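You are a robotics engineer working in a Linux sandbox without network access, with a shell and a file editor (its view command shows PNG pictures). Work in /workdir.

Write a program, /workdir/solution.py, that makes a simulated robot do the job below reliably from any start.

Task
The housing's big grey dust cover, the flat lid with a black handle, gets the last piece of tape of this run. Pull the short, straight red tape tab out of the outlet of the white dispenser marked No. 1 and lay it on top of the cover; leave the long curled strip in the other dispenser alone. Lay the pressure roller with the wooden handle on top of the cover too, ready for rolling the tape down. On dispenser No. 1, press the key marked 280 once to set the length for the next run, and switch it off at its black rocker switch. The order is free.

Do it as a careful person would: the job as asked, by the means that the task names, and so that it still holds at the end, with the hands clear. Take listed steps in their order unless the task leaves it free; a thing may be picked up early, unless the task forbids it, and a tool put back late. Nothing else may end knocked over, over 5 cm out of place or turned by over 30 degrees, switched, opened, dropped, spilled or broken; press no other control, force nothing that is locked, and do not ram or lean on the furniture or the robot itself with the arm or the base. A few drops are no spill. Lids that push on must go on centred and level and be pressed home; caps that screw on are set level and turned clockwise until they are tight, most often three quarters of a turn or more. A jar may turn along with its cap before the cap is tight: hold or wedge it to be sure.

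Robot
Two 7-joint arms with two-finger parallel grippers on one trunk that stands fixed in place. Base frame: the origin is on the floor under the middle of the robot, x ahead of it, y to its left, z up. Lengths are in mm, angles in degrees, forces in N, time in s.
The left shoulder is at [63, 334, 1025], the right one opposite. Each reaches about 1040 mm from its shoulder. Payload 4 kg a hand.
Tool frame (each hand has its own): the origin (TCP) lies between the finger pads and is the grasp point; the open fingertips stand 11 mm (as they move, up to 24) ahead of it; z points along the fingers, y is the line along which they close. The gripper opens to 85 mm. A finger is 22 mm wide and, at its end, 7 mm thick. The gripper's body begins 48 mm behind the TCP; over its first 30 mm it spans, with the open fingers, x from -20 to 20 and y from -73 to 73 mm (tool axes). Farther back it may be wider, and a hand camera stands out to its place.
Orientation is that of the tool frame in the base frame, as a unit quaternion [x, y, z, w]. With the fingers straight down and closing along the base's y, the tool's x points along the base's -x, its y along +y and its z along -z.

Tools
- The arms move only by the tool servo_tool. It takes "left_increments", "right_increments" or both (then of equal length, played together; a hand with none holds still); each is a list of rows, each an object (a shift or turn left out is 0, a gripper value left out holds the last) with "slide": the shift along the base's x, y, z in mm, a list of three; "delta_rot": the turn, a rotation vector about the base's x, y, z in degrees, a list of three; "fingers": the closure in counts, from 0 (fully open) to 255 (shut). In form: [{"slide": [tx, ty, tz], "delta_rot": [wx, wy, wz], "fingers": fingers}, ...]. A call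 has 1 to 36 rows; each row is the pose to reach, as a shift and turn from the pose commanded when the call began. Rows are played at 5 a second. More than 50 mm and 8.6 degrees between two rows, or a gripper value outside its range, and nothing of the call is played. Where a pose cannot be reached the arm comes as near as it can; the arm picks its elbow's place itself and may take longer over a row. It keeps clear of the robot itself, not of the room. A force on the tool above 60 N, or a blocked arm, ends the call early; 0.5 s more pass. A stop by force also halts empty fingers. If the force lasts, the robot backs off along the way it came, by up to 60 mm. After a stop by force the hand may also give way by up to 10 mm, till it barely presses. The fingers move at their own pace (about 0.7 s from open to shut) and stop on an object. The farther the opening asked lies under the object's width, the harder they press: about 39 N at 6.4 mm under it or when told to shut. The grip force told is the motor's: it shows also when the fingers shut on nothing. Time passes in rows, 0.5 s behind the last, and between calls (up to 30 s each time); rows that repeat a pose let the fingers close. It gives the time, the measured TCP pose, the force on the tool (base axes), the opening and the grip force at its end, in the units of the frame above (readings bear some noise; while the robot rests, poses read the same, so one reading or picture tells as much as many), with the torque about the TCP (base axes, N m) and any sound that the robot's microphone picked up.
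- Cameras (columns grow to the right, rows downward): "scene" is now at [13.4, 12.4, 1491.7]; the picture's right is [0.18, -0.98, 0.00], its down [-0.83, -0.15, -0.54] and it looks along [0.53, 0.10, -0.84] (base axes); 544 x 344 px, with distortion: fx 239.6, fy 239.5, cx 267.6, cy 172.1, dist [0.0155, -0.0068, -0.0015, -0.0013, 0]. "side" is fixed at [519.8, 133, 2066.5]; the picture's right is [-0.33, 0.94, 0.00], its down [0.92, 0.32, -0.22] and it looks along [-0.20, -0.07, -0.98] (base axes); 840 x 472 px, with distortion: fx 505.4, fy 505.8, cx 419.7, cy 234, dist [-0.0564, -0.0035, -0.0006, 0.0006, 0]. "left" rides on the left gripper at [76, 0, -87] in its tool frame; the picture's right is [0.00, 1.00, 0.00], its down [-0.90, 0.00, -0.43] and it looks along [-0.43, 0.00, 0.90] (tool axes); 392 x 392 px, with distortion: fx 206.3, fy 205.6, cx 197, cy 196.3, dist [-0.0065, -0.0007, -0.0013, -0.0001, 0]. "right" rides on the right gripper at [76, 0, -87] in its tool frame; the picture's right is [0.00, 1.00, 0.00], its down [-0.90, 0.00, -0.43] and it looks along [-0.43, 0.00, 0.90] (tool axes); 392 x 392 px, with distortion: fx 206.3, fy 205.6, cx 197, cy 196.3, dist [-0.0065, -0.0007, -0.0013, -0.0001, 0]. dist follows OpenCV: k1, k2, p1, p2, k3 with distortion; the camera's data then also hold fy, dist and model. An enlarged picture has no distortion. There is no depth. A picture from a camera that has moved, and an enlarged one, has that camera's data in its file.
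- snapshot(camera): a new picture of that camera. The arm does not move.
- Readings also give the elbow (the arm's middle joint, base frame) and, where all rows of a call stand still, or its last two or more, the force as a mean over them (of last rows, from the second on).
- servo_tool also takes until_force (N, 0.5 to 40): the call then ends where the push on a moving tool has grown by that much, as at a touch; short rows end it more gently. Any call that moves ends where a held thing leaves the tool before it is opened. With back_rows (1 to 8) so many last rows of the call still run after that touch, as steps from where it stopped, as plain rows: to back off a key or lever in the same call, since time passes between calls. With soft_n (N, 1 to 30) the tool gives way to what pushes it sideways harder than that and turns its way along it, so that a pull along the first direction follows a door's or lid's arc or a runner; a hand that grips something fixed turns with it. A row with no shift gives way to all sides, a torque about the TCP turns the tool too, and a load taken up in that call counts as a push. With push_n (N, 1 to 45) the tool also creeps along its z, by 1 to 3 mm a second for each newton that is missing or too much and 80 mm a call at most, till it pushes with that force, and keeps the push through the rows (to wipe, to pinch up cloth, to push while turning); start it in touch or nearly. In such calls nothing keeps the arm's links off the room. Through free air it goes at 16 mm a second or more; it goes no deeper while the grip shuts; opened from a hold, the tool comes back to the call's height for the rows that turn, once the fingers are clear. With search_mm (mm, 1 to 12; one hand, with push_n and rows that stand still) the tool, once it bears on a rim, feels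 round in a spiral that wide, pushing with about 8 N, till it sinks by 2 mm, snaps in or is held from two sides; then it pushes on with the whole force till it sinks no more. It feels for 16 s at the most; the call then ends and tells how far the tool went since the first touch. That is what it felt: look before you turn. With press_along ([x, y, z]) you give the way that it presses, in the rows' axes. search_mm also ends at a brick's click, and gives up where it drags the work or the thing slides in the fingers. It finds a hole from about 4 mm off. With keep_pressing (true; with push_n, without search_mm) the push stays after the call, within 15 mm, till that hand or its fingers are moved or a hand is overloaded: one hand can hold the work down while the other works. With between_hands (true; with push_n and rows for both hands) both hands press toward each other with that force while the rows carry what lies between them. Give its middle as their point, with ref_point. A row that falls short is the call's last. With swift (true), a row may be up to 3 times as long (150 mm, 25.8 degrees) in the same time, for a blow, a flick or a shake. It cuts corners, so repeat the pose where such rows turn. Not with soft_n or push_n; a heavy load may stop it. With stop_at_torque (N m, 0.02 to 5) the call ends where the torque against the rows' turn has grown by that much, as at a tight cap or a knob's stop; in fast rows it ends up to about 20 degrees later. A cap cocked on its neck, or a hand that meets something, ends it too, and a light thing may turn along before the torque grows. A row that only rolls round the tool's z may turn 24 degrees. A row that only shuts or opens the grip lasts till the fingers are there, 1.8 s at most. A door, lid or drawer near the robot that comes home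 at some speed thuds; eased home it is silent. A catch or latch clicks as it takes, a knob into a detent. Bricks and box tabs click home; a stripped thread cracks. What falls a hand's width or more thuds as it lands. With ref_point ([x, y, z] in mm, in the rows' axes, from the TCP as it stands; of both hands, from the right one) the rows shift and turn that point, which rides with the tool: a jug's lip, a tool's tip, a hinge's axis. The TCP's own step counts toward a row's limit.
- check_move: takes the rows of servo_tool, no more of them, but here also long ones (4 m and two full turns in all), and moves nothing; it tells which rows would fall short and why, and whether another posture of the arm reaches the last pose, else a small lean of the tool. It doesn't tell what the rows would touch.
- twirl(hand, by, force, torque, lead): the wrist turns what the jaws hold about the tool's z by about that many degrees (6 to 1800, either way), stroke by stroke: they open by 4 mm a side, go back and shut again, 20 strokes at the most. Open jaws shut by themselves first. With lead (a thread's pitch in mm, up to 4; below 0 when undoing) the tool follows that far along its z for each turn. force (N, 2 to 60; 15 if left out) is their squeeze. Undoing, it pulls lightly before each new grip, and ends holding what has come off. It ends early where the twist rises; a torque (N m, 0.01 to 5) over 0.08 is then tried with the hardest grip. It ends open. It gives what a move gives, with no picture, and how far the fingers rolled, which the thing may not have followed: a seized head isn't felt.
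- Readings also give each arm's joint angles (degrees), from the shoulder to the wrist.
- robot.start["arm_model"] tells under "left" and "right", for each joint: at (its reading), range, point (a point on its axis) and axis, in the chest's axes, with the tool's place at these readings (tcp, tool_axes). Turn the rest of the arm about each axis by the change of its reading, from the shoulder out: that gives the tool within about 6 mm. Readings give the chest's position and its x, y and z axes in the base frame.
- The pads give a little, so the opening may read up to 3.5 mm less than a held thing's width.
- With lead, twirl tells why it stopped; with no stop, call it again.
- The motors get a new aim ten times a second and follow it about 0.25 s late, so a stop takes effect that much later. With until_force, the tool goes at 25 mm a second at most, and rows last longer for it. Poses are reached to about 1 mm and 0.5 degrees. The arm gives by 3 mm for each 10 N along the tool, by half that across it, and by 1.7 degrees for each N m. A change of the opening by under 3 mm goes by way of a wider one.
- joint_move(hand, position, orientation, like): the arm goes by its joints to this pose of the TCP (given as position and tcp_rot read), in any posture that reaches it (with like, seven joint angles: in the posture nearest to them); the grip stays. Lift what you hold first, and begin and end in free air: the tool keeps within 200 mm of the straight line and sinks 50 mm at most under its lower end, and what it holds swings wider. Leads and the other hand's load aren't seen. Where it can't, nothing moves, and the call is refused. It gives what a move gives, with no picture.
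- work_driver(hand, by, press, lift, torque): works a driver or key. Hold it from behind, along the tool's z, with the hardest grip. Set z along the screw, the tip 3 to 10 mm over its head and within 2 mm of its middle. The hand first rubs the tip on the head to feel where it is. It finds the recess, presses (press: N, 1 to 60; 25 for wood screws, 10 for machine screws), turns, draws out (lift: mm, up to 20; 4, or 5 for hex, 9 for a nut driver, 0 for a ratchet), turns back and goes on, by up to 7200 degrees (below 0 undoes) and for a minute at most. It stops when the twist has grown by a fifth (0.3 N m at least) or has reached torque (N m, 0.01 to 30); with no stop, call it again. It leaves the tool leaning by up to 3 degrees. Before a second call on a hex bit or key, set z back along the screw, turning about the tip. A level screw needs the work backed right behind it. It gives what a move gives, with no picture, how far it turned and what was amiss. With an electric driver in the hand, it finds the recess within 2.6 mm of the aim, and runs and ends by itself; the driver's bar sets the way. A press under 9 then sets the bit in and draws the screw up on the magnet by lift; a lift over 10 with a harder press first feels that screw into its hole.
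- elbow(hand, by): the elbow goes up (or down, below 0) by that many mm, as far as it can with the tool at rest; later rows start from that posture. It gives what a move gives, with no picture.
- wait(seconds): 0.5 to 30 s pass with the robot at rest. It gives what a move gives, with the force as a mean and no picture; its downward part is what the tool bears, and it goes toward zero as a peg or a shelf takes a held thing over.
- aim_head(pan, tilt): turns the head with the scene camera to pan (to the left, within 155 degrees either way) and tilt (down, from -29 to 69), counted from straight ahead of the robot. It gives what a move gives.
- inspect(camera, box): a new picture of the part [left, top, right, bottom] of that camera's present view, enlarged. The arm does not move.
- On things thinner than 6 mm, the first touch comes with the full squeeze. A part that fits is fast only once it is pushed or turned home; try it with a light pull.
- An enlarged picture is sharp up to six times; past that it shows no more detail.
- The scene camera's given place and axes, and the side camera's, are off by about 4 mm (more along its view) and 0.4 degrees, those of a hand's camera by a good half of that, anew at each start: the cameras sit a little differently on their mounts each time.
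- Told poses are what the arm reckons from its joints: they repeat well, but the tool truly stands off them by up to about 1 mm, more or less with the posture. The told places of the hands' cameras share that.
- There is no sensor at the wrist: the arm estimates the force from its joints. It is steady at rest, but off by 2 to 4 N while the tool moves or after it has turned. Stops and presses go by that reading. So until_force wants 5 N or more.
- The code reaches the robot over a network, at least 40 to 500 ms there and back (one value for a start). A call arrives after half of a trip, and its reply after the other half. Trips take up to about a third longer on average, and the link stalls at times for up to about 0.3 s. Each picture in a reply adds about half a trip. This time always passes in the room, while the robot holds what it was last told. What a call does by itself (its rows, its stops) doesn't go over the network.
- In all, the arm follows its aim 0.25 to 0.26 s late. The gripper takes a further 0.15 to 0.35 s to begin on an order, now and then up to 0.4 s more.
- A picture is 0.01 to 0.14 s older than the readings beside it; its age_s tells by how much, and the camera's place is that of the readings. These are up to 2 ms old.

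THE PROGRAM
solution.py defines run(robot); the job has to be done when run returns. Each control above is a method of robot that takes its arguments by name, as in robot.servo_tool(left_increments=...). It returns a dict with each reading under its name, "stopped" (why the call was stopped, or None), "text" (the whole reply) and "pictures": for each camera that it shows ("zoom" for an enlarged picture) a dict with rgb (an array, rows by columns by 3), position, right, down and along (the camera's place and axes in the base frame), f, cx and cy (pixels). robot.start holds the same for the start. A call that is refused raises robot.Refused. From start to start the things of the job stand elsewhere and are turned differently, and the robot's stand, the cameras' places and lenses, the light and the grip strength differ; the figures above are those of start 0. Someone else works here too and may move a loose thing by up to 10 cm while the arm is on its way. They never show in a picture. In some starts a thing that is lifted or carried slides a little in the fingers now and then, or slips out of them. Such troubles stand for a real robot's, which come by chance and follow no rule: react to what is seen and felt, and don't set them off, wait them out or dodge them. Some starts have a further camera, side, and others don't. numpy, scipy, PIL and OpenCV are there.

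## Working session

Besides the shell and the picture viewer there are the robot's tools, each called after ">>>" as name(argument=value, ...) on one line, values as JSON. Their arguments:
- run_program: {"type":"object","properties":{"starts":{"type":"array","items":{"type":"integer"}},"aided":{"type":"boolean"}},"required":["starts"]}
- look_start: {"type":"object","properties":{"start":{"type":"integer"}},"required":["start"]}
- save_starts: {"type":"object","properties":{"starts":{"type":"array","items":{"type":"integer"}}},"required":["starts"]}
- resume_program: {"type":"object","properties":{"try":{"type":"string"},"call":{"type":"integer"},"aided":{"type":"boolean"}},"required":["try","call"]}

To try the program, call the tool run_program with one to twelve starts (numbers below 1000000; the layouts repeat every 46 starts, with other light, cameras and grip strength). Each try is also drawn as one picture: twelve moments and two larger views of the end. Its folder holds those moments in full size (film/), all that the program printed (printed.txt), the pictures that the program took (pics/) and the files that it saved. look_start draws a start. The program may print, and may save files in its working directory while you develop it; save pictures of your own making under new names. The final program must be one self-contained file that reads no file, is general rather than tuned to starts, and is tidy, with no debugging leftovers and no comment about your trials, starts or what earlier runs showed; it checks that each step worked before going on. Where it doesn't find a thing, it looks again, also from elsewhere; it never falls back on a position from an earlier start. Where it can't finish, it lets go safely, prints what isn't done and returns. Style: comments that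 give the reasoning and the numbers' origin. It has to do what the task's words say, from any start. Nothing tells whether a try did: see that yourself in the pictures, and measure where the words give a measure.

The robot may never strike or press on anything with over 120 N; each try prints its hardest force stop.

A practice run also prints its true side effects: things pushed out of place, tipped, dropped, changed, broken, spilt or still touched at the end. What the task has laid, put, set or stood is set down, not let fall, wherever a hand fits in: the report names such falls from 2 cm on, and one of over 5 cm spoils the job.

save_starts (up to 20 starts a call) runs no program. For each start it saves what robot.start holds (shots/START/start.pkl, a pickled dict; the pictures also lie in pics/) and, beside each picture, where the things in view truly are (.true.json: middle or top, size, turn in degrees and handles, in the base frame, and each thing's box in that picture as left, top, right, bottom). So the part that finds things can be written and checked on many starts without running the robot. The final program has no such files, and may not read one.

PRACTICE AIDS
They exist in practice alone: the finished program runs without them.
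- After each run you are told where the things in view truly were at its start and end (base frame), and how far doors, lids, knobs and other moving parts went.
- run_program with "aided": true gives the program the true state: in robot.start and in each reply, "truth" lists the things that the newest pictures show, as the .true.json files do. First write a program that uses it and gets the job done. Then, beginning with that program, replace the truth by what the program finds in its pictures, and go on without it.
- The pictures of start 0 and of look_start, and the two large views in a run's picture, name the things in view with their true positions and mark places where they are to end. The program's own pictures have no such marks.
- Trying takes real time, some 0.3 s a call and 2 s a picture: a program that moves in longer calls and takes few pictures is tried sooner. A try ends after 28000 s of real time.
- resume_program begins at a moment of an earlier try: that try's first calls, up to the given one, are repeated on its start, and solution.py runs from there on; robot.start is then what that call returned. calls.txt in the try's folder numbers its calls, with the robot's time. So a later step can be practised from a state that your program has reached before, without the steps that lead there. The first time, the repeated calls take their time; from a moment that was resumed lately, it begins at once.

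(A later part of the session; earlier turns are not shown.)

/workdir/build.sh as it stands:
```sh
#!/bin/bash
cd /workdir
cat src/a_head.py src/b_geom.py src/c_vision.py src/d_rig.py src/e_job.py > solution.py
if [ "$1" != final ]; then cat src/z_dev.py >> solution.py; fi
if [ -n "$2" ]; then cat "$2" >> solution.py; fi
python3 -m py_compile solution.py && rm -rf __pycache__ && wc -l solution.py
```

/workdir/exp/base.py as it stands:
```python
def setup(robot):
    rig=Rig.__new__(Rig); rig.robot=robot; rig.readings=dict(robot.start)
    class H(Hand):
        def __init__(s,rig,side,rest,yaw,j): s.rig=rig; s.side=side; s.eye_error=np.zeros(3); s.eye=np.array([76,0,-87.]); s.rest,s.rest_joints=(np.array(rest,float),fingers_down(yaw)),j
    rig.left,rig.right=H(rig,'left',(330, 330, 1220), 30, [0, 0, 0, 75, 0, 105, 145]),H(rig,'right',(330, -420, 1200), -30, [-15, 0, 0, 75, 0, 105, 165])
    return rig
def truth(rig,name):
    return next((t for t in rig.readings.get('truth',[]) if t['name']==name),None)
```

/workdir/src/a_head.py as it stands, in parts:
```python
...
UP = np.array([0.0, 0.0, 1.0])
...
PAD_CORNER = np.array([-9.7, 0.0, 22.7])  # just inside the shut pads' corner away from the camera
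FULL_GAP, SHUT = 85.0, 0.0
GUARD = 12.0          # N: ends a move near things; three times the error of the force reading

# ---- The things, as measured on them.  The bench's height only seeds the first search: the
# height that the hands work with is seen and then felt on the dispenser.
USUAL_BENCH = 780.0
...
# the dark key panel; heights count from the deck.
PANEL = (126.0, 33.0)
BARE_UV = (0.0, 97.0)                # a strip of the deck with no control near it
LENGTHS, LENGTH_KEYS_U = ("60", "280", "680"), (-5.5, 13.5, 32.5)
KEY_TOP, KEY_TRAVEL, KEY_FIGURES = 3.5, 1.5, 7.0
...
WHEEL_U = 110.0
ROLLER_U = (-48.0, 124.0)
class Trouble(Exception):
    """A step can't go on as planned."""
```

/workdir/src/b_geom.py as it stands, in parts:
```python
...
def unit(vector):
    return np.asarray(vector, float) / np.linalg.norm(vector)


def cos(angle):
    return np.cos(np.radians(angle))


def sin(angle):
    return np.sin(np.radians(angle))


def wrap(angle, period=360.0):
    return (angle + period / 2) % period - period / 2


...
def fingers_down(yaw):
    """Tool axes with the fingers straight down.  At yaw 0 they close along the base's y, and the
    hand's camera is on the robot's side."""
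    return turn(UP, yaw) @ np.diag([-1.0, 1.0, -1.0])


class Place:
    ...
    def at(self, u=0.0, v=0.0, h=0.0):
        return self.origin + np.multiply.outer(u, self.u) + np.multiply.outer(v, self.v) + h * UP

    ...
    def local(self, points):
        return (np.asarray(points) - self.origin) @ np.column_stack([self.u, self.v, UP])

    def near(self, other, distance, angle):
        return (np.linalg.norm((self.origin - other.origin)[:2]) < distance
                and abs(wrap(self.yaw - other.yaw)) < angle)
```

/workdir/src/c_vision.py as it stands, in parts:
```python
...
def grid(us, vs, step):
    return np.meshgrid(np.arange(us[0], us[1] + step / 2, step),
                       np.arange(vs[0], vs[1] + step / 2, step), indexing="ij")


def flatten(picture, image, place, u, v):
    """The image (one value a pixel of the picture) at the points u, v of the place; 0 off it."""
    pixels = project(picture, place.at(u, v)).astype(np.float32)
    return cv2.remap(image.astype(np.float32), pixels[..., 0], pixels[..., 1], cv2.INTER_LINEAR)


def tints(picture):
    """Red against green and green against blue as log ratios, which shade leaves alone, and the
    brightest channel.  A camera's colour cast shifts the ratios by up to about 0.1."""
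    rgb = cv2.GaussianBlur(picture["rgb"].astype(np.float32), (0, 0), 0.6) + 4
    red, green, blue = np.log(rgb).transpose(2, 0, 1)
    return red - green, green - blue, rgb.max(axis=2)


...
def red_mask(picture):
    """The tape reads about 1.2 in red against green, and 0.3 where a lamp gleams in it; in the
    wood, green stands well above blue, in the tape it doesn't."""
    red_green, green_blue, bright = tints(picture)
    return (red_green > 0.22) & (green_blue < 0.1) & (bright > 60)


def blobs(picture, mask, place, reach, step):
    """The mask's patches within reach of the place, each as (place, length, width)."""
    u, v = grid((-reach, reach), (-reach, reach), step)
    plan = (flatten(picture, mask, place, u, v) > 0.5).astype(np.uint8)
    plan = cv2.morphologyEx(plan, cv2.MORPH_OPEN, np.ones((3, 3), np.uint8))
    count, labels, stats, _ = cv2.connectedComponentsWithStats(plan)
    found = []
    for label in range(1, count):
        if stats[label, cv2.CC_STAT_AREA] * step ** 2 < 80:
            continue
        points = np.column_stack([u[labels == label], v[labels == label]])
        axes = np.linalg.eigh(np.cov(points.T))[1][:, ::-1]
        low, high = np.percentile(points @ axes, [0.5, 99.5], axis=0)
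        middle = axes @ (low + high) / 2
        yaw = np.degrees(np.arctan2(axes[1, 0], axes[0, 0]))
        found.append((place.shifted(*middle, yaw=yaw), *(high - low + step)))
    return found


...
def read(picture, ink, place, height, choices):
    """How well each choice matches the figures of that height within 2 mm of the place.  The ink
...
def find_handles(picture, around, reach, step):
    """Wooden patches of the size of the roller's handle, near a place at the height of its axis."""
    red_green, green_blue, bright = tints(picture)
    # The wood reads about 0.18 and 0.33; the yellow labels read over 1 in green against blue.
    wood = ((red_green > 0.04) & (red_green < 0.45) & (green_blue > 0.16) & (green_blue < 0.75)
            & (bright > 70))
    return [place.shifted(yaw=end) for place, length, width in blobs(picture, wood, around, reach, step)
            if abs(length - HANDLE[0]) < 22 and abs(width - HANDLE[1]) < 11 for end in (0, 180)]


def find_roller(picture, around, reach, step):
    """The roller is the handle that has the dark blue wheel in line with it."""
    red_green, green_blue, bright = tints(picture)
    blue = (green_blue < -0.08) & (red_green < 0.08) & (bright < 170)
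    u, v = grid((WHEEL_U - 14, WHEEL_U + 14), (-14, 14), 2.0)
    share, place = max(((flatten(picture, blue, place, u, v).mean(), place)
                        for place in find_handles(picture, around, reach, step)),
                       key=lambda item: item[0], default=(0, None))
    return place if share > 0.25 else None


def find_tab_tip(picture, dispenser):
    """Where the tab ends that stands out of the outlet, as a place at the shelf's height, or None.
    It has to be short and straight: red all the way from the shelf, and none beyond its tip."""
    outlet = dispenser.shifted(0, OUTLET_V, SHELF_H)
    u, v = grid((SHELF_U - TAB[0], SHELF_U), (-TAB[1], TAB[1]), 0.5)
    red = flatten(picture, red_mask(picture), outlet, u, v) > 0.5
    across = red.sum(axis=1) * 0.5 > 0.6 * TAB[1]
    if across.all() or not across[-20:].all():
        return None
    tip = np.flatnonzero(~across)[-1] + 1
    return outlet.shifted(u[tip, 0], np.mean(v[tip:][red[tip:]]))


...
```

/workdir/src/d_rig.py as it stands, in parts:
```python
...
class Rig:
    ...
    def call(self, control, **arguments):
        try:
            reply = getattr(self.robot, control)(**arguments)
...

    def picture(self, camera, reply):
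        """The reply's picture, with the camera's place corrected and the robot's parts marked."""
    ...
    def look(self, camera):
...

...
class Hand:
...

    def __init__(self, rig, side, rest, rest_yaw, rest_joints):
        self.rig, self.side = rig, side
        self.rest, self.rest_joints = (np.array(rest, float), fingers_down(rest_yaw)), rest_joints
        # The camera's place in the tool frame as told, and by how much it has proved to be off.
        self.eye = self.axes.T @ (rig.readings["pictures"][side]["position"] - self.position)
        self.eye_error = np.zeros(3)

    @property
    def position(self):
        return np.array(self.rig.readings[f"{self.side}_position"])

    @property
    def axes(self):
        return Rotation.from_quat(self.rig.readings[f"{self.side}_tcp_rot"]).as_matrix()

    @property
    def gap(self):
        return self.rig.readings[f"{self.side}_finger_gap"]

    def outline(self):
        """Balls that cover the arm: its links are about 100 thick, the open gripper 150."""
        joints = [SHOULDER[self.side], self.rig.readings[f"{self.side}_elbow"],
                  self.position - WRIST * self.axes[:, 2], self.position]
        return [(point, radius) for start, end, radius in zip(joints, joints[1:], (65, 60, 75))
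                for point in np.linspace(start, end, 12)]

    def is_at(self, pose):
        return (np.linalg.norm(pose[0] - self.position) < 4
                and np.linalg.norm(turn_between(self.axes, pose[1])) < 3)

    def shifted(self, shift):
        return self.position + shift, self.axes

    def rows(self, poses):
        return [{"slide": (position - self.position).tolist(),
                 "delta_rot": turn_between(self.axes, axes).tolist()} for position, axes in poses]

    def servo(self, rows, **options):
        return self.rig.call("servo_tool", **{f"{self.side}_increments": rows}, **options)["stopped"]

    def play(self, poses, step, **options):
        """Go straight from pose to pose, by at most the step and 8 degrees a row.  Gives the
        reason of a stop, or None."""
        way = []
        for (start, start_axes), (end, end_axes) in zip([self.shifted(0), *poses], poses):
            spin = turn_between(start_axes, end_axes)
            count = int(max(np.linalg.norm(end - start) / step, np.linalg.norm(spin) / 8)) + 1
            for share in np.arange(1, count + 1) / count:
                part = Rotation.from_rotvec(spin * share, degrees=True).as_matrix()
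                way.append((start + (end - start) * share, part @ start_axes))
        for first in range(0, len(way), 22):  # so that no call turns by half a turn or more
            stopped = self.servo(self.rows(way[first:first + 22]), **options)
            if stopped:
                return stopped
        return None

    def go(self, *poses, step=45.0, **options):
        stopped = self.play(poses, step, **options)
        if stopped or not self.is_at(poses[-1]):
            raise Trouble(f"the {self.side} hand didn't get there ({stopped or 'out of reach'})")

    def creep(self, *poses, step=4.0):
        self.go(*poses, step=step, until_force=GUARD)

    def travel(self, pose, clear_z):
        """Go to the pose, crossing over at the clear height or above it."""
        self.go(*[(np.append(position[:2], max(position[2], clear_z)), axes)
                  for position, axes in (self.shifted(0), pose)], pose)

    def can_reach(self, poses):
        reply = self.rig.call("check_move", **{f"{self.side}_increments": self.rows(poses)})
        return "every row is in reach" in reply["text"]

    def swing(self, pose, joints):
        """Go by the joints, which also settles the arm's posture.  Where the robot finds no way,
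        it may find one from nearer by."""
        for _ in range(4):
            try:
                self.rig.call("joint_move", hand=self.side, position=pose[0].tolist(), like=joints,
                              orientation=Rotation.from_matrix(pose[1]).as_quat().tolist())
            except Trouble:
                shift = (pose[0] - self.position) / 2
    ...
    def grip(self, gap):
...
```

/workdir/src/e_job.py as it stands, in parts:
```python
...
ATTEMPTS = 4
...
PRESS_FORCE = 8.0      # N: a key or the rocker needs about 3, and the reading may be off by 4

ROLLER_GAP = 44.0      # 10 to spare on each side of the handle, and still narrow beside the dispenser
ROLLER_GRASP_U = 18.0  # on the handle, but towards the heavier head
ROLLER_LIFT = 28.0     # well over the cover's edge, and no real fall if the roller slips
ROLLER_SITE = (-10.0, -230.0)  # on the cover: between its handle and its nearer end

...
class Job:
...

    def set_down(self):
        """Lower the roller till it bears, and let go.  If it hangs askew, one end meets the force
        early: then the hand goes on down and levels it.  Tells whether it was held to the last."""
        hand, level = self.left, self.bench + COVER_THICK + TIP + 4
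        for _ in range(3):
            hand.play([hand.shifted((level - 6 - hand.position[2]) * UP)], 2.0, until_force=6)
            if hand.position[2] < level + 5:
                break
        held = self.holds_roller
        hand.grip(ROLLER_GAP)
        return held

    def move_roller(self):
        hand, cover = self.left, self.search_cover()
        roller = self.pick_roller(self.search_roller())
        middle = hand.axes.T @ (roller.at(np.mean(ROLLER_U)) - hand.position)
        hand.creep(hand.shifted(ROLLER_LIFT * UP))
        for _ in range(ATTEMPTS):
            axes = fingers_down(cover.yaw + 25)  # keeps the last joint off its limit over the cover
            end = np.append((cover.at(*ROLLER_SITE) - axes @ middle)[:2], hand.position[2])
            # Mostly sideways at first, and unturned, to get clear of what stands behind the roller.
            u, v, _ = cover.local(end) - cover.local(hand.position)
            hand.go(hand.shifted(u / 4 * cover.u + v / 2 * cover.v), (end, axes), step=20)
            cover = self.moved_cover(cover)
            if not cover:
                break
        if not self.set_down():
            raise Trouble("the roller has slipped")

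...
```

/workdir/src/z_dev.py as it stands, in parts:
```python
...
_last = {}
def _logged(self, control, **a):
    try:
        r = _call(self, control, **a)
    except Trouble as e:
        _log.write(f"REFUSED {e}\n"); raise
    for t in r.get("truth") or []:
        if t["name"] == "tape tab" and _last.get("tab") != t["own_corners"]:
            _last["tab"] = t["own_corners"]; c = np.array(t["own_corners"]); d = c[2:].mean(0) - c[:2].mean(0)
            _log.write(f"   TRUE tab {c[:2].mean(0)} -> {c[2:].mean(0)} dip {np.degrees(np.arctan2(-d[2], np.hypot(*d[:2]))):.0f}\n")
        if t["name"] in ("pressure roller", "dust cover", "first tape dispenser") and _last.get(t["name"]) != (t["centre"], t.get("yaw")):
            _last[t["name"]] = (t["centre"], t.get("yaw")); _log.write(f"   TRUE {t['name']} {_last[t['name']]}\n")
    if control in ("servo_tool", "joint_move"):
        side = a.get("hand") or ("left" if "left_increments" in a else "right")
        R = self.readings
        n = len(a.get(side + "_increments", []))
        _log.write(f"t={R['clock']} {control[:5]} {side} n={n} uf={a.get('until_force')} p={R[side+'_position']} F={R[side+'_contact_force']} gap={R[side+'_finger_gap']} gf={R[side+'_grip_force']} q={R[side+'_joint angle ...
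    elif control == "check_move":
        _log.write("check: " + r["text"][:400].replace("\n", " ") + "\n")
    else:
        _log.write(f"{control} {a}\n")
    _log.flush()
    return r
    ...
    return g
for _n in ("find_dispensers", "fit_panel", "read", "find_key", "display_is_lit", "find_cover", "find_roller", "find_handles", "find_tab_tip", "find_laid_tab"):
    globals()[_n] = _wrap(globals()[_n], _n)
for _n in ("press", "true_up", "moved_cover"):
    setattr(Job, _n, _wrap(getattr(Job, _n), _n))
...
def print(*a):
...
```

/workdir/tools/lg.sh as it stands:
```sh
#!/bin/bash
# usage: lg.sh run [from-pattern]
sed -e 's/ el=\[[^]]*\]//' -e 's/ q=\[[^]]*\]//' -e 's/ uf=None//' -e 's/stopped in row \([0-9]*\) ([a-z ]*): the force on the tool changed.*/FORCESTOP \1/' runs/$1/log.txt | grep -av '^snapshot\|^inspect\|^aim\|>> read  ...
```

View /workdir/tmp/m.png

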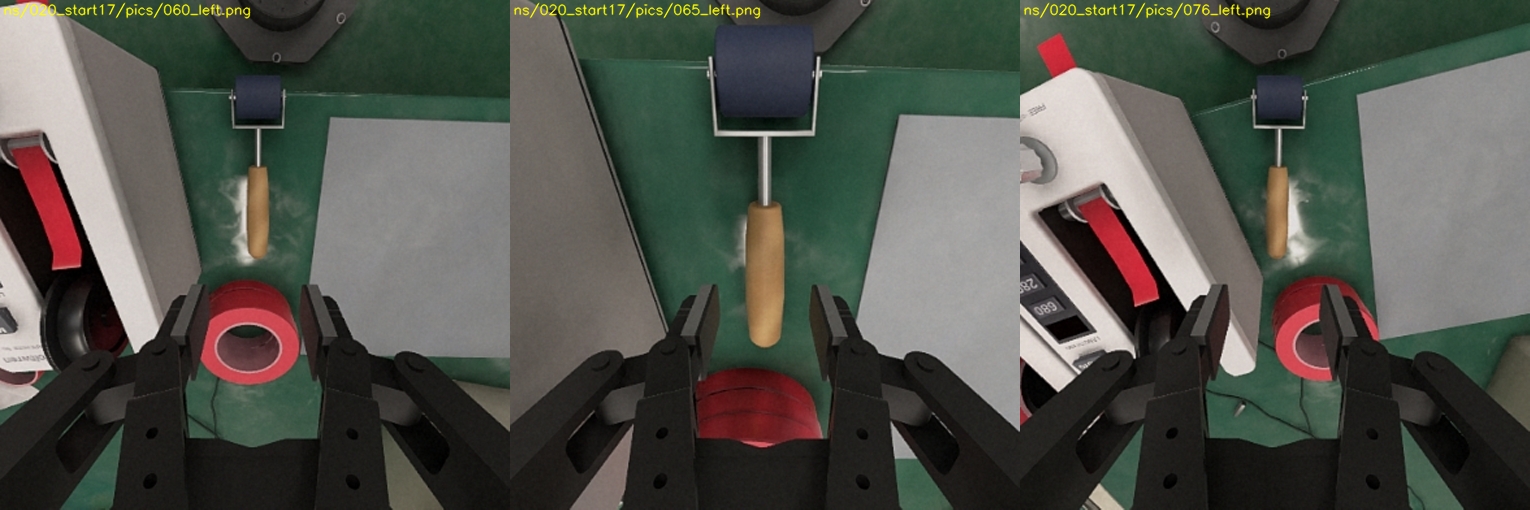

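View /workdir/runs/020_start17/film.png

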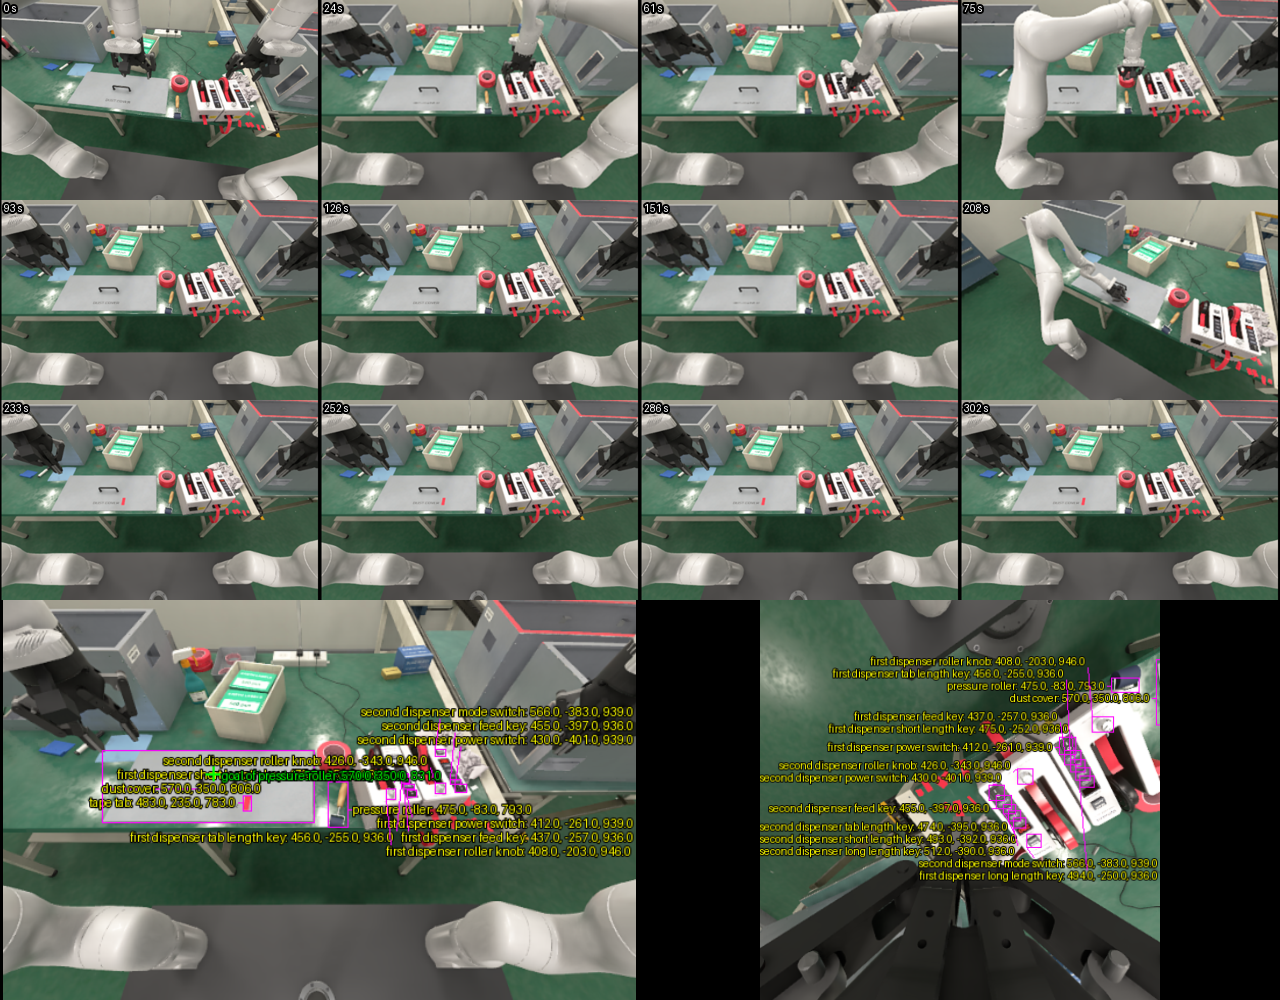

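```bash
cd /workdir && cp -r src tmp/src_before_lean && python3 - <<'E'
import re
def sub(path, old, new):
    s=open(path).read()
    assert s.count(old)==1,(path,old,s.count(old))
    open(path,'w').write(s.replace(old,new))

sub('src/a_head.py','''FULL_GAP, SHUT = 85.0, 0.0
''','''FULL_GAP, SHUT = 85.0, 0.0
# The corners of the half-open gripper in the tool frame: fingertips, knuckles, pivots, camera bar.
GRIPPER = np.array([(x, side * y, z) for side in (-1, 1) for xs, y, z in (
    ((-11, 11), 27, 22), ((-15, 15), 51, -38), ((-15, 15), 68, -81), ((60, 100), 47, -85)) for x in xs])
''')
sub('src/a_head.py','''PANEL = (126.0, 33.0)
''','''PANEL = (126.0, 33.0)
HOUSING = ((-72.0, -27.0), (140.0, 110.0))  # its least and its greatest u, v
''')

sub('src/c_vision.py','''def blobs(picture''','''def wood_mask(picture):
    """The wood reads about 0.18 and 0.33; the yellow labels read over 1 in green against blue."""
    red_green, green_blue, bright = tints(picture)
    return ((red_green > 0.04) & (red_green < 0.45) & (green_blue > 0.16) & (green_blue < 0.75)
            & (bright > 70))


def wheel_mask(picture):
    """The roller's wheel is dark blue."""
    red_green, green_blue, bright = tints(picture)
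    return (green_blue < -0.08) & (red_green < 0.08) & (bright < 170)


def blobs(picture''')
sub('src/c_vision.py','''    red_green, green_blue, bright = tints(picture)
    # The wood reads about 0.18 and 0.33; the yellow labels read over 1 in green against blue.
    wood = ((red_green > 0.04) & (red_green < 0.45) & (green_blue > 0.16) & (green_blue < 0.75)
            & (bright > 70))
    return [place.shifted(yaw=end) for place, length, width in blobs(picture, wood, around, reach, step)
''','''    return [place.shifted(yaw=end)
            for place, length, width in blobs(picture, wood_mask(picture), around, reach, step)
''')
sub('src/c_vision.py','''    """The roller is the handle that has the dark blue wheel in line with it."""
    red_green, green_blue, bright = tints(picture)
    blue = (green_blue < -0.08) & (red_green < 0.08) & (bright < 170)
    u, v = grid((WHEEL_U - 14, WHEEL_U + 14), (-14, 14), 2.0)
    share, place = max(((flatten(picture, blue, place, u, v).mean(), place)
''','''    """The roller is the handle that has the wheel in line with it."""
    wheel = wheel_mask(picture)
    u, v = grid((WHEEL_U - 14, WHEEL_U + 14), (-14, 14), 2.0)
    share, place = max(((flatten(picture, wheel, place, u, v).mean(), place)
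''')
sub('src/c_vision.py','''def find_tab_tip(''','''def roller_shape(picture, roller):
    """Which points round the roller's place show its handle or its wheel."""
    mask = (wood_mask(picture) | wheel_mask(picture)) & ~picture["hidden"]
    u, v = grid((ROLLER_U[0] - 25, ROLLER_U[1] + 25), (-30, 30), 1.0)
    return flatten(picture, mask, roller, u, v) > 0.5


def overlap(first, second):
    return np.sum(first & second) / max(np.sum(first | second), 1)


def find_tab_tip(''')

sub('src/d_rig.py','''    def outline(self):''','''    @property
    def squeeze(self):
        return self.rig.readings[f"{self.side}_grip_force"]

    def outline(self):''')

sub('src/e_job.py','''ROLLER_GAP = 44.0      # 10 to spare on each side of the handle, and still narrow beside the dispenser
ROLLER_GRASP_U = 18.0  # on the handle, but towards the heavier head
ROLLER_LIFT = 28.0     # well over the cover's edge, and no real fall if the roller slips
''','''ROLLER_GAP = 40.0      # 9 to spare on each side of the handle, and still narrow beside the dispenser
ROLLER_GRASP_U = 44.0  # the handle's front end, where the roller balances and so stays level
ROLLER_FELT = (17.0, 22.4)  # the handle tapers: the fingers read 20.5 there, and 23 at its middle
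ROLLER_LIFT = 34.0     # well over the cover's edge, and no real fall if the roller slips
LEANS = (0, 5, 10, 15, 20, 25)  # of the hand beside the dispenser; past 10 the hold gets shallow
''')
s=open('src/e_job.py').read()
a=s.index('    @property\n    def holds_roller'); b=s.index('    def set_down(self)')
s=s[:a]+'''    @property
    def holds_roller(self):
        """Even its neck is 6 mm thick, and the weakest grip is well over 5 N."""
        return self.left.gap > 4 and self.left.squeeze > 5

    def roller_pose(self, roller, height, lean=0):
        """The fingers straddle the handle, the hand leaning away from the dispenser; at height 0
        their lowest corner is 4 mm over the bench.  Of the two yaws that do so, the left wrist can
        reach the one between -30 and 150."""
        axes = fingers_down(wrap(roller.yaw - 60, 180) + 60)
        if lean:
            z = -cos(lean) * UP - sin(lean) * self.dispenser.v
            y = unit(np.cross(z, axes[:, 0]))
            axes = np.column_stack([np.cross(y, z), y, z])
        middle = roller.at(ROLLER_GRASP_U)
        back = (self.bench + 4 - middle[2] - np.min(GRIPPER @ axes[2])) / cos(lean)
        return middle - (back + height) * axes[:, 2], axes

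    def lean_for(self, roller):
        """The least lean that keeps the gripper 5 mm off the dispenser."""
        if not self.dispenser:
            return 0
        for lean in LEANS:
            position, axes = self.roller_pose(roller, 0, lean)
            corners = self.dispenser.local(position + GRIPPER @ axes.T)[:, :2]
            if not np.any(np.all((corners + 5 > HOUSING[0]) & (corners - 5 < HOUSING[1]), axis=1)):
                break
        return lean

    def pick_roller(self, roller):
        hand = self.left
        hand.grip(ROLLER_GAP)
        for _ in range(ATTEMPTS):
            hand.travel(self.roller_pose(roller, 190), self.clear_z)
            roller = find_roller(self.rig.look("left"), roller, 220, 1.0)
            if not roller:
                raise Trouble("the roller isn't where it was")
            lean = self.lean_for(roller)
            hand.go(self.roller_pose(roller, 190, lean))
            hand.creep(self.roller_pose(roller, 50, lean), step=5)
            # From here the gripper may hide the wheel, but the handle tells if it still lies there.
            if not any(handle.near(roller, 12, 8)
                       for handle in find_handles(self.rig.look("left"), roller, 100, 1.0)):
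                continue
            hand.creep(self.roller_pose(roller, 0, lean))
            hand.grip(SHUT)
            if not ROLLER_FELT[0] < hand.gap < ROLLER_FELT[1]:
                raise Trouble("the fingers missed the end of the roller's handle")
            if lean <= 10:
                return roller
            # A shallow hold only serves to draw the roller out to where the hand can stand upright.
            hand.creep(hand.shifted(35 * self.dispenser.v + 2 * UP))
            hand.grip(ROLLER_GAP)
            hand.creep(hand.shifted(-40 * hand.axes[:, 2]))
        raise Trouble("the roller doesn't stay where it is")

    def lift_roller(self, roller):
        """An end that hangs down would shove the cover along.  A tilt of 15 degrees leaves under
        0.7 of the shape in place that the hand's camera sees; then the hand lifts the end clear."""
        hand, before = self.left, roller_shape(self.rig.look("left"), roller)
        hand.creep(hand.shifted(ROLLER_LIFT * UP))
        if not self.holds_roller:
            raise Trouble("the roller has slipped")
        if overlap(before, roller_shape(self.rig.look("left"), roller.shifted(h=ROLLER_LIFT))) < 0.7:
            hand.creep(hand.shifted((ROLLER_GRASP_U - ROLLER_U[0] - ROLLER_LIFT) * UP))

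'''+s[b:]
s=s.replace('''        hand.creep(hand.shifted(ROLLER_LIFT * UP))
        for _ in range(ATTEMPTS):
            axes''','''        self.lift_roller(roller)
        for _ in range(ATTEMPTS):
            axes''')
open('src/e_job.py','w').write(s)
sub('src/z_dev.py','''"find_laid_tab"):''','''"find_laid_tab", "overlap"):''')
sub('src/z_dev.py','''"moved_cover"):''','''"moved_cover", "lean_for"):''')
sub('src/z_dev.py','''return f'{x:.1f}\'''','''return f'{x:.2f}\'''')
sub('src/z_dev.py','''(t["centre"], t.get("yaw")):
            _last[t["name"]] = (t["centre"], t.get("yaw"));''','''(t["centre"], t.get("yaw"), t.get("tilt")):
            _last[t["name"]] = (t["centre"], t.get("yaw"), t.get("tilt"));''')
E
./build.sh
```

```text
1092 solution.py
```

>>> run_program(starts=[17,19], aided=true)

```text
start 17: the program ran to its end; ended at 206 s after 116 calls; force stops 0; side effects: none; picture: runs/022_start17/film.png
truly, at the start (base frame, mm): tape tab middle [361.0, -209.0, 859.0], its own corners [[330.0, -203.0, 856.0], [333.0, -223.0, 856.0], [392.0, -215.0, 860.0], [389.0, -195.0, 860.0]], 100% lying open; dust cover middle [570.0, 350.0, 806.0], turned -90.0 degrees; pressure roller middle [476.0, -61.0, 793.0], turned -179.0 degrees; first dispenser short length key middle [475.0, -252.0, 936.0], slid to -0.0 (shut 0.0, open 2.0); first dispenser power switch middle [412.0, -261.0, 939.0], turned to 7.0 degrees (shut -7.0, open 7.0); first dispenser roller knob middle [408.0, -203.0, 946.0], turned to 70.0 degrees (shut -70.0, open 70.0); first dispenser feed key middle [437.0, -257.0, 936.0], slid to -0.0 (shut 0.0, open 2.0); first dispenser tab length key middle [456.0, -255.0, 936.0], slid to -0.0 (shut 0.0, open 2.0);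 second dispenser roller knob middle [426.0, -343.0, 946.0], turned to 70.0 degrees (shut -70.0, open 70.0); first dispenser long length key middle [494.0, -250.0, 936.0], slid to -0.0 (shut 0.0, open 2.0); second dispenser power switch middle [430.0, -401.0, 939.0], turned to 7.0 degrees (shut -7.0, open 7.0); first dispenser mode switch middle [548.0, -243.0, 939.0], turned to -7.0 degrees (shut -7.0, open 7.0); second dispenser feed key middle [455.0, -397.0, 936.0], slid to -0.0 (shut 0.0, open 2.0); second dispenser tab length key middle [474.0, -395.0, 936.0], slid to -0.0 (shut 0.0, open 2.0); second dispenser short length key middle [493.0, -392.0, 936.0], slid to -0.0 (shut 0.0, open 2.0); second dispenser long length key middle [512.0, -390.0, 936.0], slid to -0.0 (shut 0.0, open 2.0)
truly, at the end (base frame, mm): tape tab middle [484.0, 235.0, 783.0], its own corners [[454.0, 245.0, 783.0], [454.0, 225.0, 783.0], [514.0, 225.0, 783.0], [513.0, 245.0, 783.0]], 100% lying open; dust cover middle [570.0, 350.0, 806.0], turned -90.0 degrees; pressure roller middle [565.0, 118.0, 796.0], turned -155.0 degrees; first dispenser short length key middle [475.0, -252.0, 936.0], slid to -0.0 (shut 0.0, open 2.0); first dispenser power switch middle [412.0, -261.0, 939.0], turned to -7.0 degrees (shut -7.0, open 7.0); second dispenser power switch middle [430.0, -401.0, 939.0], turned to 7.0 degrees (shut -7.0, open 7.0); second dispenser roller knob middle [426.0, -343.0, 946.0], turned to 70.0 degrees (shut -70.0, open 70.0); second dispenser feed key middle [455.0, -397.0, 936.0], slid to -0.0 (shut 0.0, open 2.0); second dispenser tab length key middle [474.0, -395.0, 936.0], slid to -0.0 (shut 0.0, open 2.0); second dispenser short length key middle [493.0, -392.0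, 936.0], slid to -0.0 (shut 0.0, open 2.0); second dispenser long length key middle [512.0, -390.0, 936.0], slid to -0.0 (shut 0.0, open 2.0); first dispenser feed key middle [437.0, -257.0, 936.0], slid to -0.0 (shut 0.0, open 2.0); first dispenser tab length key middle [456.0, -255.0, 936.0], slid to -0.0 (shut 0.0, open 2.0); first dispenser roller knob middle [408.0, -203.0, 946.0], turned to 70.0 degrees (shut -70.0, open 70.0); second dispenser mode switch middle [566.0, -383.0, 939.0], turned to -7.0 degrees (shut -7.0, open 7.0); first dispenser long length key middle [494.0, -250.0, 936.0], slid to -0.0 (shut 0.0, open 2.0)
truly, parts that move: first dispenser short length key slides from 0 (shut) to 2 (open) mm: -0 at the start, -0 to -0 on the way, -0 at the end; first dispenser power switch turns from -7 (shut) to 7 (open) degrees: 7 at the start, -7 to 7 on the way, -7 at the end; first dispenser roller knob turns from -70 (shut) to 70 (open) degrees: 70 at the start, 70 to 70 on the way, 70 at the end; first dispenser feed key slides from 0 (shut) to 2 (open) mm: -0 at the start, -0 to -0 on the way, -0 at the end; first dispenser tab length key slides from 0 (shut) to 2 (open) mm: -0 at the start, -0 to -0 on the way, -0 at the end; second dispenser roller knob turns from -70 (shut) to 70 (open) degrees: 70 at the start, 70 to 70 on the way, 70 at the end; first dispenser long length key slides from 0 (shut) to 2 (open) mm: -0 at the start, -0 to -0 on the way, -0 at the end; second dispenser power switch turns from -7 (shut) to 7 (open) degrees: 7 at the start, 7 to 7 on the way, 7 at the end
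All done.

start 19: the program ran to its end; ended at 202 s after 118 calls; force stops 0; side effects: none; picture: runs/022_start19/film.png
truly, at the start (base frame, mm): tape tab middle [411.0, -209.0, 859.0], its own corners [[380.0, -203.0, 856.0], [383.0, -223.0, 856.0], [442.0, -215.0, 860.0], [439.0, -195.0, 860.0]], 100% lying open; dust cover middle [620.0, 350.0, 806.0], turned -90.0 degrees; pressure roller middle [521.0, -52.0, 793.0], turned 2.0 degrees; first dispenser short length key middle [525.0, -252.0, 936.0], slid to -0.0 (shut 0.0, open 2.0); first dispenser power switch middle [462.0, -261.0, 939.0], turned to 7.0 degrees (shut -7.0, open 7.0); first dispenser roller knob middle [458.0, -203.0, 946.0], turned to 70.0 degrees (shut -70.0, open 70.0); first dispenser feed key middle [487.0, -257.0, 936.0], slid to -0.0 (shut 0.0, open 2.0); first dispenser tab length key middle [506.0, -255.0, 936.0], slid to -0.0 (shut 0.0, open 2.0); second dispenser roller knob middle [476.0, -343.0, 946.0], turned to 70.0 degrees (shut -70.0, open 70.0); first dispenser long length key middle [544.0, -250.0, 936.0], slid to -0.0 (shut 0.0, open 2.0); second dispenser power switch middle [480.0, -401.0, 939.0], turned to 7.0 degrees (shut -7.0, open 7.0); first dispenser mode switch middle [598.0, -243.0, 939.0], turned to -7.0 degrees (shut -7.0, open 7.0); second dispenser feed key middle [505.0, -397.0, 936.0], slid to -0.0 (shut 0.0, open 2.0); second dispenser tab length key middle [524.0, -395.0, 936.0], slid to -0.0 (shut 0.0, open 2.0); second dispenser short length key middle [543.0, -392.0, 936.0], slid to -0.0 (shut 0.0, open 2.0); second dispenser long length key middle [562.0, -390.0, 936.0], slid to -0.0 (shut 0.0, open 2.0)
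truly, at the end (base frame, mm): tape tab middle [523.0, 233.0, 783.0], its own corners [[495.0, 245.0, 783.0], [494.0, 225.0, 783.0], [549.0, 220.0, 783.0], [553.0, 239.0, 783.0]], 100% lying open; dust cover middle [620.0, 350.0, 806.0], turned -90.0 degrees; pressure roller middle [597.0, 112.0, 796.0], turned 26.0 degrees; first dispenser short length key middle [525.0, -252.0, 936.0], slid to -0.0 (shut 0.0, open 2.0); first dispenser power switch middle [462.0, -261.0, 939.0], turned to -7.0 degrees (shut -7.0, open 7.0); second dispenser power switch middle [480.0, -401.0, 939.0], turned to 7.0 degrees (shut -7.0, open 7.0); second dispenser roller knob middle [476.0, -343.0, 946.0], turned to 70.0 degrees (shut -70.0, open 70.0); second dispenser feed key middle [505.0, -397.0, 936.0], slid to -0.0 (shut 0.0, open 2.0); second dispenser tab length key middle [524.0, -395.0, 936.0], slid to -0.0 (shut 0.0, open 2.0); second dispenser short length key middle [543.0, -392.0, 936.0], slid to -0.0 (shut 0.0, open 2.0); first dispenser feed key middle [487.0, -257.0, 936.0], slid to -0.0 (shut 0.0, open 2.0); second dispenser long length key middle [562.0, -390.0, 936.0], slid to -0.0 (shut 0.0, open 2.0); first dispenser roller knob middle [458.0, -203.0, 946.0], turned to 70.0 degrees (shut -70.0, open 70.0); first dispenser tab length key middle [506.0, -255.0, 936.0], slid to -0.0 (shut 0.0, open 2.0); first dispenser long length key middle [544.0, -250.0, 936.0], slid to -0.0 (shut 0.0, open 2.0); second dispenser mode switch middle [616.0, -383.0, 939.0], turned to -7.0 degrees (shut -7.0, open 7.0)
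truly, parts that move: first dispenser short length key slides from 0 (shut) to 2 (open) mm: -0 at the start, -0 to -0 on the way, -0 at the end; first dispenser power switch turns from -7 (shut) to 7 (open) degrees: 7 at the start, -7 to 7 on the way, -7 at the end; first dispenser roller knob turns from -70 (shut) to 70 (open) degrees: 70 at the start, 70 to 70 on the way, 70 at the end; first dispenser feed key slides from 0 (shut) to 2 (open) mm: -0 at the start, -0 to -0 on the way, -0 at the end; first dispenser tab length key slides from 0 (shut) to 2 (open) mm: -0 at the start, -0 to -0 on the way, -0 at the end; second dispenser roller knob turns from -70 (shut) to 70 (open) degrees: 70 at the start, 70 to 70 on the way, 70 at the end; first dispenser long length key slides from 0 (shut) to 2 (open) mm: -0 at the start, -0 to -0 on the way, -0 at the end; second dispenser power switch turns from -7 (shut) to 7 (open) degrees: 7 at the start, 7 to 7 on the way, 7 at the end
All done.
```

```bash
cd /workdir && for s in 17 19; do echo == $s; tools/lg.sh 022_start$s | awk '/find_roller/{f=1} f' | sed -n 1,42p; done; grep -n -a "uf=8.0" runs/022_start19/log.txt | cut -c1-150; grep -n servo runs/022_start19/calls.txt | sed -n 8,22p | tr '\n' ';'
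```

```text
== 17
   >> find_roller -> P([516.3, -61.7, 791.3],-178.7)
t=71.6 servo left n=1 p=[330.1, 330.2, 1220.2] F=[-0.3, -0.7, -0.7] gap=40.5 gf=0.1  
t=75.0 servo left n=14 p=[471.9, -63.0, 996.1] F=[-0.1, 0.0, 1.4] gap=40.5 gf=0.0  
   >> find_roller -> P([511.7, -59.9, 791.3],-179.2)
   >> lean_for -> 0
t=76.0 servo left n=1 p=[468.1, -60.1, 993.9] F=[0.4, -1.3, 0.1] gap=40.5 gf=0.0  
t=81.0 servo left n=22 uf=12.0 p=[467.7, -60.6, 884.8] F=[-1.8, 1.4, 1.3] gap=40.5 gf=0.1  
t=82.8 servo left n=6 uf=12.0 p=[467.5, -60.7, 856.0] F=[1.6, -0.2, -1.1] gap=40.5 gf=0.1  
t=86.1 servo left n=13 uf=12.0 p=[468.0, -60.7, 805.1] F=[0.4, 0.2, 1.2] gap=40.5 gf=0.0  
   TRUE pressure roller ([476.0, -60.0, 793.0], -178.0, 0)
t=87.5 servo left n=1 p=[468.0, -60.7, 805.3] F=[0.6, 0.4, 0.9] gap=20.5 gf=36.1  
   TRUE pressure roller ([476.0, -60.0, 828.0], -178.0, 0)
t=90.0 servo left n=9 uf=12.0 p=[467.7, -60.4, 839.8] F=[-0.1, 0.0, -2.2] gap=20.5 gf=36.3  
   >> overlap -> 0.97
   TRUE pressure roller ([565.0, 117.0, 827.0], -155.0, 1)
t=93.0 servo left n=11 p=[557.0, 113.9, 839.3] F=[-0.2, -1.4, -1.7] gap=20.5 gf=35.5  
   TRUE pressure roller ([564.0, 117.0, 827.0], -155.0, 1)
   >> moved_cover -> None
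   TRUE pressure roller ([565.0, 118.0, 796.0], -155.0, 1)
t=98.9 servo left n=18 uf=6 p=[557.0, 114.0, 808.6] F=[-0.9, 0.0, 1.5] gap=20.5 gf=35.7 FORCESTOP 18
   TRUE pressure roller ([565.0, 118.0, 796.0], -155.0, 0)
t=100.3 servo left n=1 p=[557.0, 114.0, 808.6] F=[-0.3, -0.2, 1.0] gap=40.0 gf=0.0  
t=102.1 servo left n=6 p=[556.2, 114.2, 1049.4] F=[-1.2, 0.7, 0.0] gap=40.0 gf=0.1  
t=104.6 joint left n=0 p=[329.8, 330.1, 1220.5] F=[0.6, 0.1, -0.8] gap=40.0 gf=0.0  
   >> find_cover -> P([571.8, 346.8, 782.3],0.0)
   >> find_roller -> P([603.2, 132.0, 791.3],-154.7)
   >> find_cover -> P([571.8, 346.8, 782.3],0.0)
t=111.4 servo right n=9 p=[403.1, -308.0, 1056.7] F=[1.6, 1.7, -0.5] gap=0.0 gf=28.7  
   >> fit_panel -> P([461.2, -254.0, 933.3],7.6)
   >> find_tab_tip -> P([333.2, -213.4, 859.3],7.6)
t=116.4 joint right n=0 p=[329.6, -420.1, 1200.0] F=[2.3, 2.3, -2.4] gap=0.0 gf=27.7  
t=118.1 servo left n=1 p=[330.3, 329.9, 1220.3] F=[-0.5, -0.1, -0.1] gap=35.2 gf=0.0  
t=125.3 joint left n=0 p=[339.1, -201.3, 1092.6] F=[3.7, 1.3, -0.8] gap=35.2 gf=0.1  
check: every row is in reach
t=127.0 servo left n=5 p=[304.2, -205.5, 995.0] F=[3.0, 3.4, -0.1] gap=35.2 gf=0.0  
t=132.0 servo left n=22 uf=12.0 p=[301.6, -207.4, 889.7] F=[-0.4, -0.5, 0.2] gap=35.2 gf=0.1  
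t=134.0 servo left n=7 uf=12.0 p=[302.2, -206.0, 858.3] F=[-0.2, 0.7, 0.6] gap=35.2 gf=0.0  
t=136.4 servo right n=9 p=[403.1, -307.8, 1056.9] F=[2.3, 2.0, -1.9] gap=0.0 gf=28.5  
   >> fit_panel -> P([461.2, -254.3, 933.3],7.6)
   >> find_tab_tip -> P([333.2, -213.7, 859.3],7.6)
t=138.6 servo left n=6 uf=12.0 p=[324.0, -204.0, 857.1] F=[-1.2, -0.9, -0.9] gap=35.2 gf=0.1  
   TRUE tab [ 331.5 -213.   857. ] -> [ 390.5 -205.   860. ] dip -3
== 19
   >> find_roller -> None
   >> find_roller -> P([488.7, -59.9, 791.7],0.9)
t=74.3 servo left n=1 p=[330.4, 330.0, 1220.3] F=[-1.0, -0.4, -1.1] gap=40.5 gf=0.1  
t=77.7 servo left n=14 p=[533.1, -59.7, 996.0] F=[-0.2, 0.7, -0.5] gap=40.5 gf=0.0  
   >> find_roller -> P([490.4, -55.8, 791.7],1.6)
   >> lean_for -> 0
t=78.8 servo left n=1 p=[534.1, -53.9, 995.4] F=[0.2, -0.2, -0.9] gap=40.5 gf=0.0  
t=83.8 servo left n=22 uf=12.0 p=[533.8, -54.3, 885.8] F=[-1.6, 1.9, 0.5] gap=40.5 gf=0.0  
t=85.6 servo left n=6 uf=12.0 p=[534.9, -54.7, 855.2] F=[1.7, -0.8, -0.3] gap=40.5 gf=0.1  
t=89.1 servo left n=13 uf=12.0 p=[534.5, -54.6, 805.7] F=[0.1, 0.2, 0.2] gap=40.5 gf=0.1  
   TRUE pressure roller ([521.0, -55.0, 793.0], 3.0, 0)
t=90.5 servo left n=1 p=[534.3, -54.1, 805.7] F=[0.9, 0.4, 0.7] gap=19.9 gf=19.7  
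   TRUE pressure roller ([521.0, -55.0, 828.0], 3.0, 0)
t=93.2 servo left n=9 uf=12.0 p=[534.1, -54.5, 840.5] F=[-2.5, 1.5, -2.7] gap=19.9 gf=20.0  
   >> overlap -> 0.98
   TRUE pressure roller ([597.0, 112.0, 827.0], 27.0, 1)
t=96.2 servo left n=11 p=[608.7, 118.2, 839.0] F=[-3.0, -1.1, -0.7] gap=19.9 gf=19.9  
   TRUE pressure roller ([597.0, 112.0, 827.0], 26.0, 1)
   >> moved_cover -> None
   TRUE pressure roller ([597.0, 112.0, 796.0], 26.0, 1)
t=102.0 servo left n=18 uf=6 p=[609.1, 117.8, 808.9] F=[2.1, -0.7, 1.3] gap=19.9 gf=20.1 FORCESTOP 18
   TRUE pressure roller ([597.0, 112.0, 796.0], 26.0, 0)
t=103.2 servo left n=1 p=[609.1, 117.8, 808.9] F=[1.7, -0.9, 1.2] gap=39.5 gf=0.0  
t=105.0 servo left n=6 p=[609.0, 118.0, 1049.6] F=[-0.1, 0.4, -0.1] gap=39.5 gf=0.0  
t=107.9 joint left n=0 p=[329.6, 330.2, 1220.2] F=[1.3, 0.1, 0.3] gap=39.5 gf=0.1  
   >> find_cover -> P([613.3, 345.1, 782.7],0.0)
   >> find_roller -> P([568.0, 95.5, 791.7],25.7)
   >> find_cover -> P([613.3, 345.1, 782.7],0.0)
t=115.0 servo right n=9 p=[453.6, -308.4, 1057.1] F=[0.0, -0.3, -1.9] gap=0.0 gf=16.4  
   >> fit_panel -> P([510.5, -253.6, 933.7],7.8)
   >> find_tab_tip -> P([382.8, -212.7, 859.7],7.8)
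t=120.3 joint right n=0 p=[330.1, -419.9, 1200.1] F=[3.0, 0.7, -3.9] gap=0.0 gf=16.0  
t=121.8 servo left n=1 p=[330.0, 330.0, 1220.0] F=[-0.2, -0.1, -0.6] gap=34.8 gf=0.0  
t=128.9 joint left n=0 p=[389.1, -200.3, 1093.2] F=[1.1, 2.9, 1.9] gap=34.8 gf=0.1  
check: every row is in reach
t=130.8 servo left n=5 p=[352.9, -206.2, 995.7] F=[2.6, 1.7, 1.8] gap=34.8 gf=0.0  
t=135.8 servo left n=22 uf=12.0 p=[351.8, -206.0, 889.3] F=[-0.7, 2.8, -1.5] gap=34.8 gf=0.0  
t=137.8 servo left n=7 uf=12.0 p=[352.0, -205.3, 858.5] F=[-0.2, -0.6, 0.8] gap=34.8 gf=0.2  
t=140.2 servo right n=9 p=[452.7, -307.5, 1057.0] F=[-0.3, 0.4, -3.5] gap=0.0 gf=16.1  
   >> fit_panel -> P([510.4, -253.7, 933.7],7.8)
   >> find_tab_tip -> P([382.7, -212.8, 859.7],7.8)
t=142.7 servo left n=6 uf=12.0 p=[372.9, -203.2, 857.8] F=[-0.6, -0.3, -1.2] gap=34.8 gf=0.0  
29:t=37.1 servo right n=27 uf=8.0 p=[497.4, -157.8, 983.7] F=[-0.3, 1.3, -1.2] gap=0.0 gf=15.6 q=[16.1, 25.2, -7.7, 86.1, 3.4, 68.8, 73.4] el=[232.9, 
46:t=49.3 servo right n=27 uf=8.0 p=[524.3, -251.8, 985.4] F=[1.0, -0.4, 0.1] gap=0.0 gf=16.1 q=[5.6, 25.1, -5.6, 85.8, 2.4, 69.1, 86.6] el=[236.9, -3
59:t=61.6 servo right n=27 uf=8.0 p=[468.3, -259.8, 989.9] F=[1.4, -0.3, -4.1] gap=0.0 gf=16.0 q=[3.8, 17.7, -7.8, 96.2, 2.8, 66.0, 85.8] el=[187.9, -
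19:19 32.0 s servo_tool;20:20 37.1 s servo_tool;21:21 39.1 s servo_tool;24:24 40.4 s servo_tool;25:25 41.9 s servo_tool;28:28 44.8 s servo_tool;29:29 49.3 s servo_tool;30:30 50.9 s servo_tool;33:33 52.1 s servo_tool;34:34 53.6 s servo_tool;37:37 56.4 s servo_tool;38:38 61.6 s servo_tool;39:39 63.2 s servo_tool;49:49 74.3 s servo_tool;50:50 77.7 s servo_tool;
```

```bash
cd /workdir && cat exp/base.py > exp/e13.py && cat >> exp/e13.py <<'E'

def run(robot):
    rig=setup(robot)
    rows = [{"slide": [0, 0, -row]} for row in range(1, 27)]
    r=rig.call("servo_tool", right_increments=rows, until_force=PRESS_FORCE)
    print(r["text"][:600]); print(truth(rig,"first dispenser short length key"))
    rig.look("scene"); print(truth(rig,"first dispenser short length key"))
    rig.right.go(rig.right.shifted(30*UP))
E
./build.sh final exp/e13.py
```

```text
1060 solution.py
```

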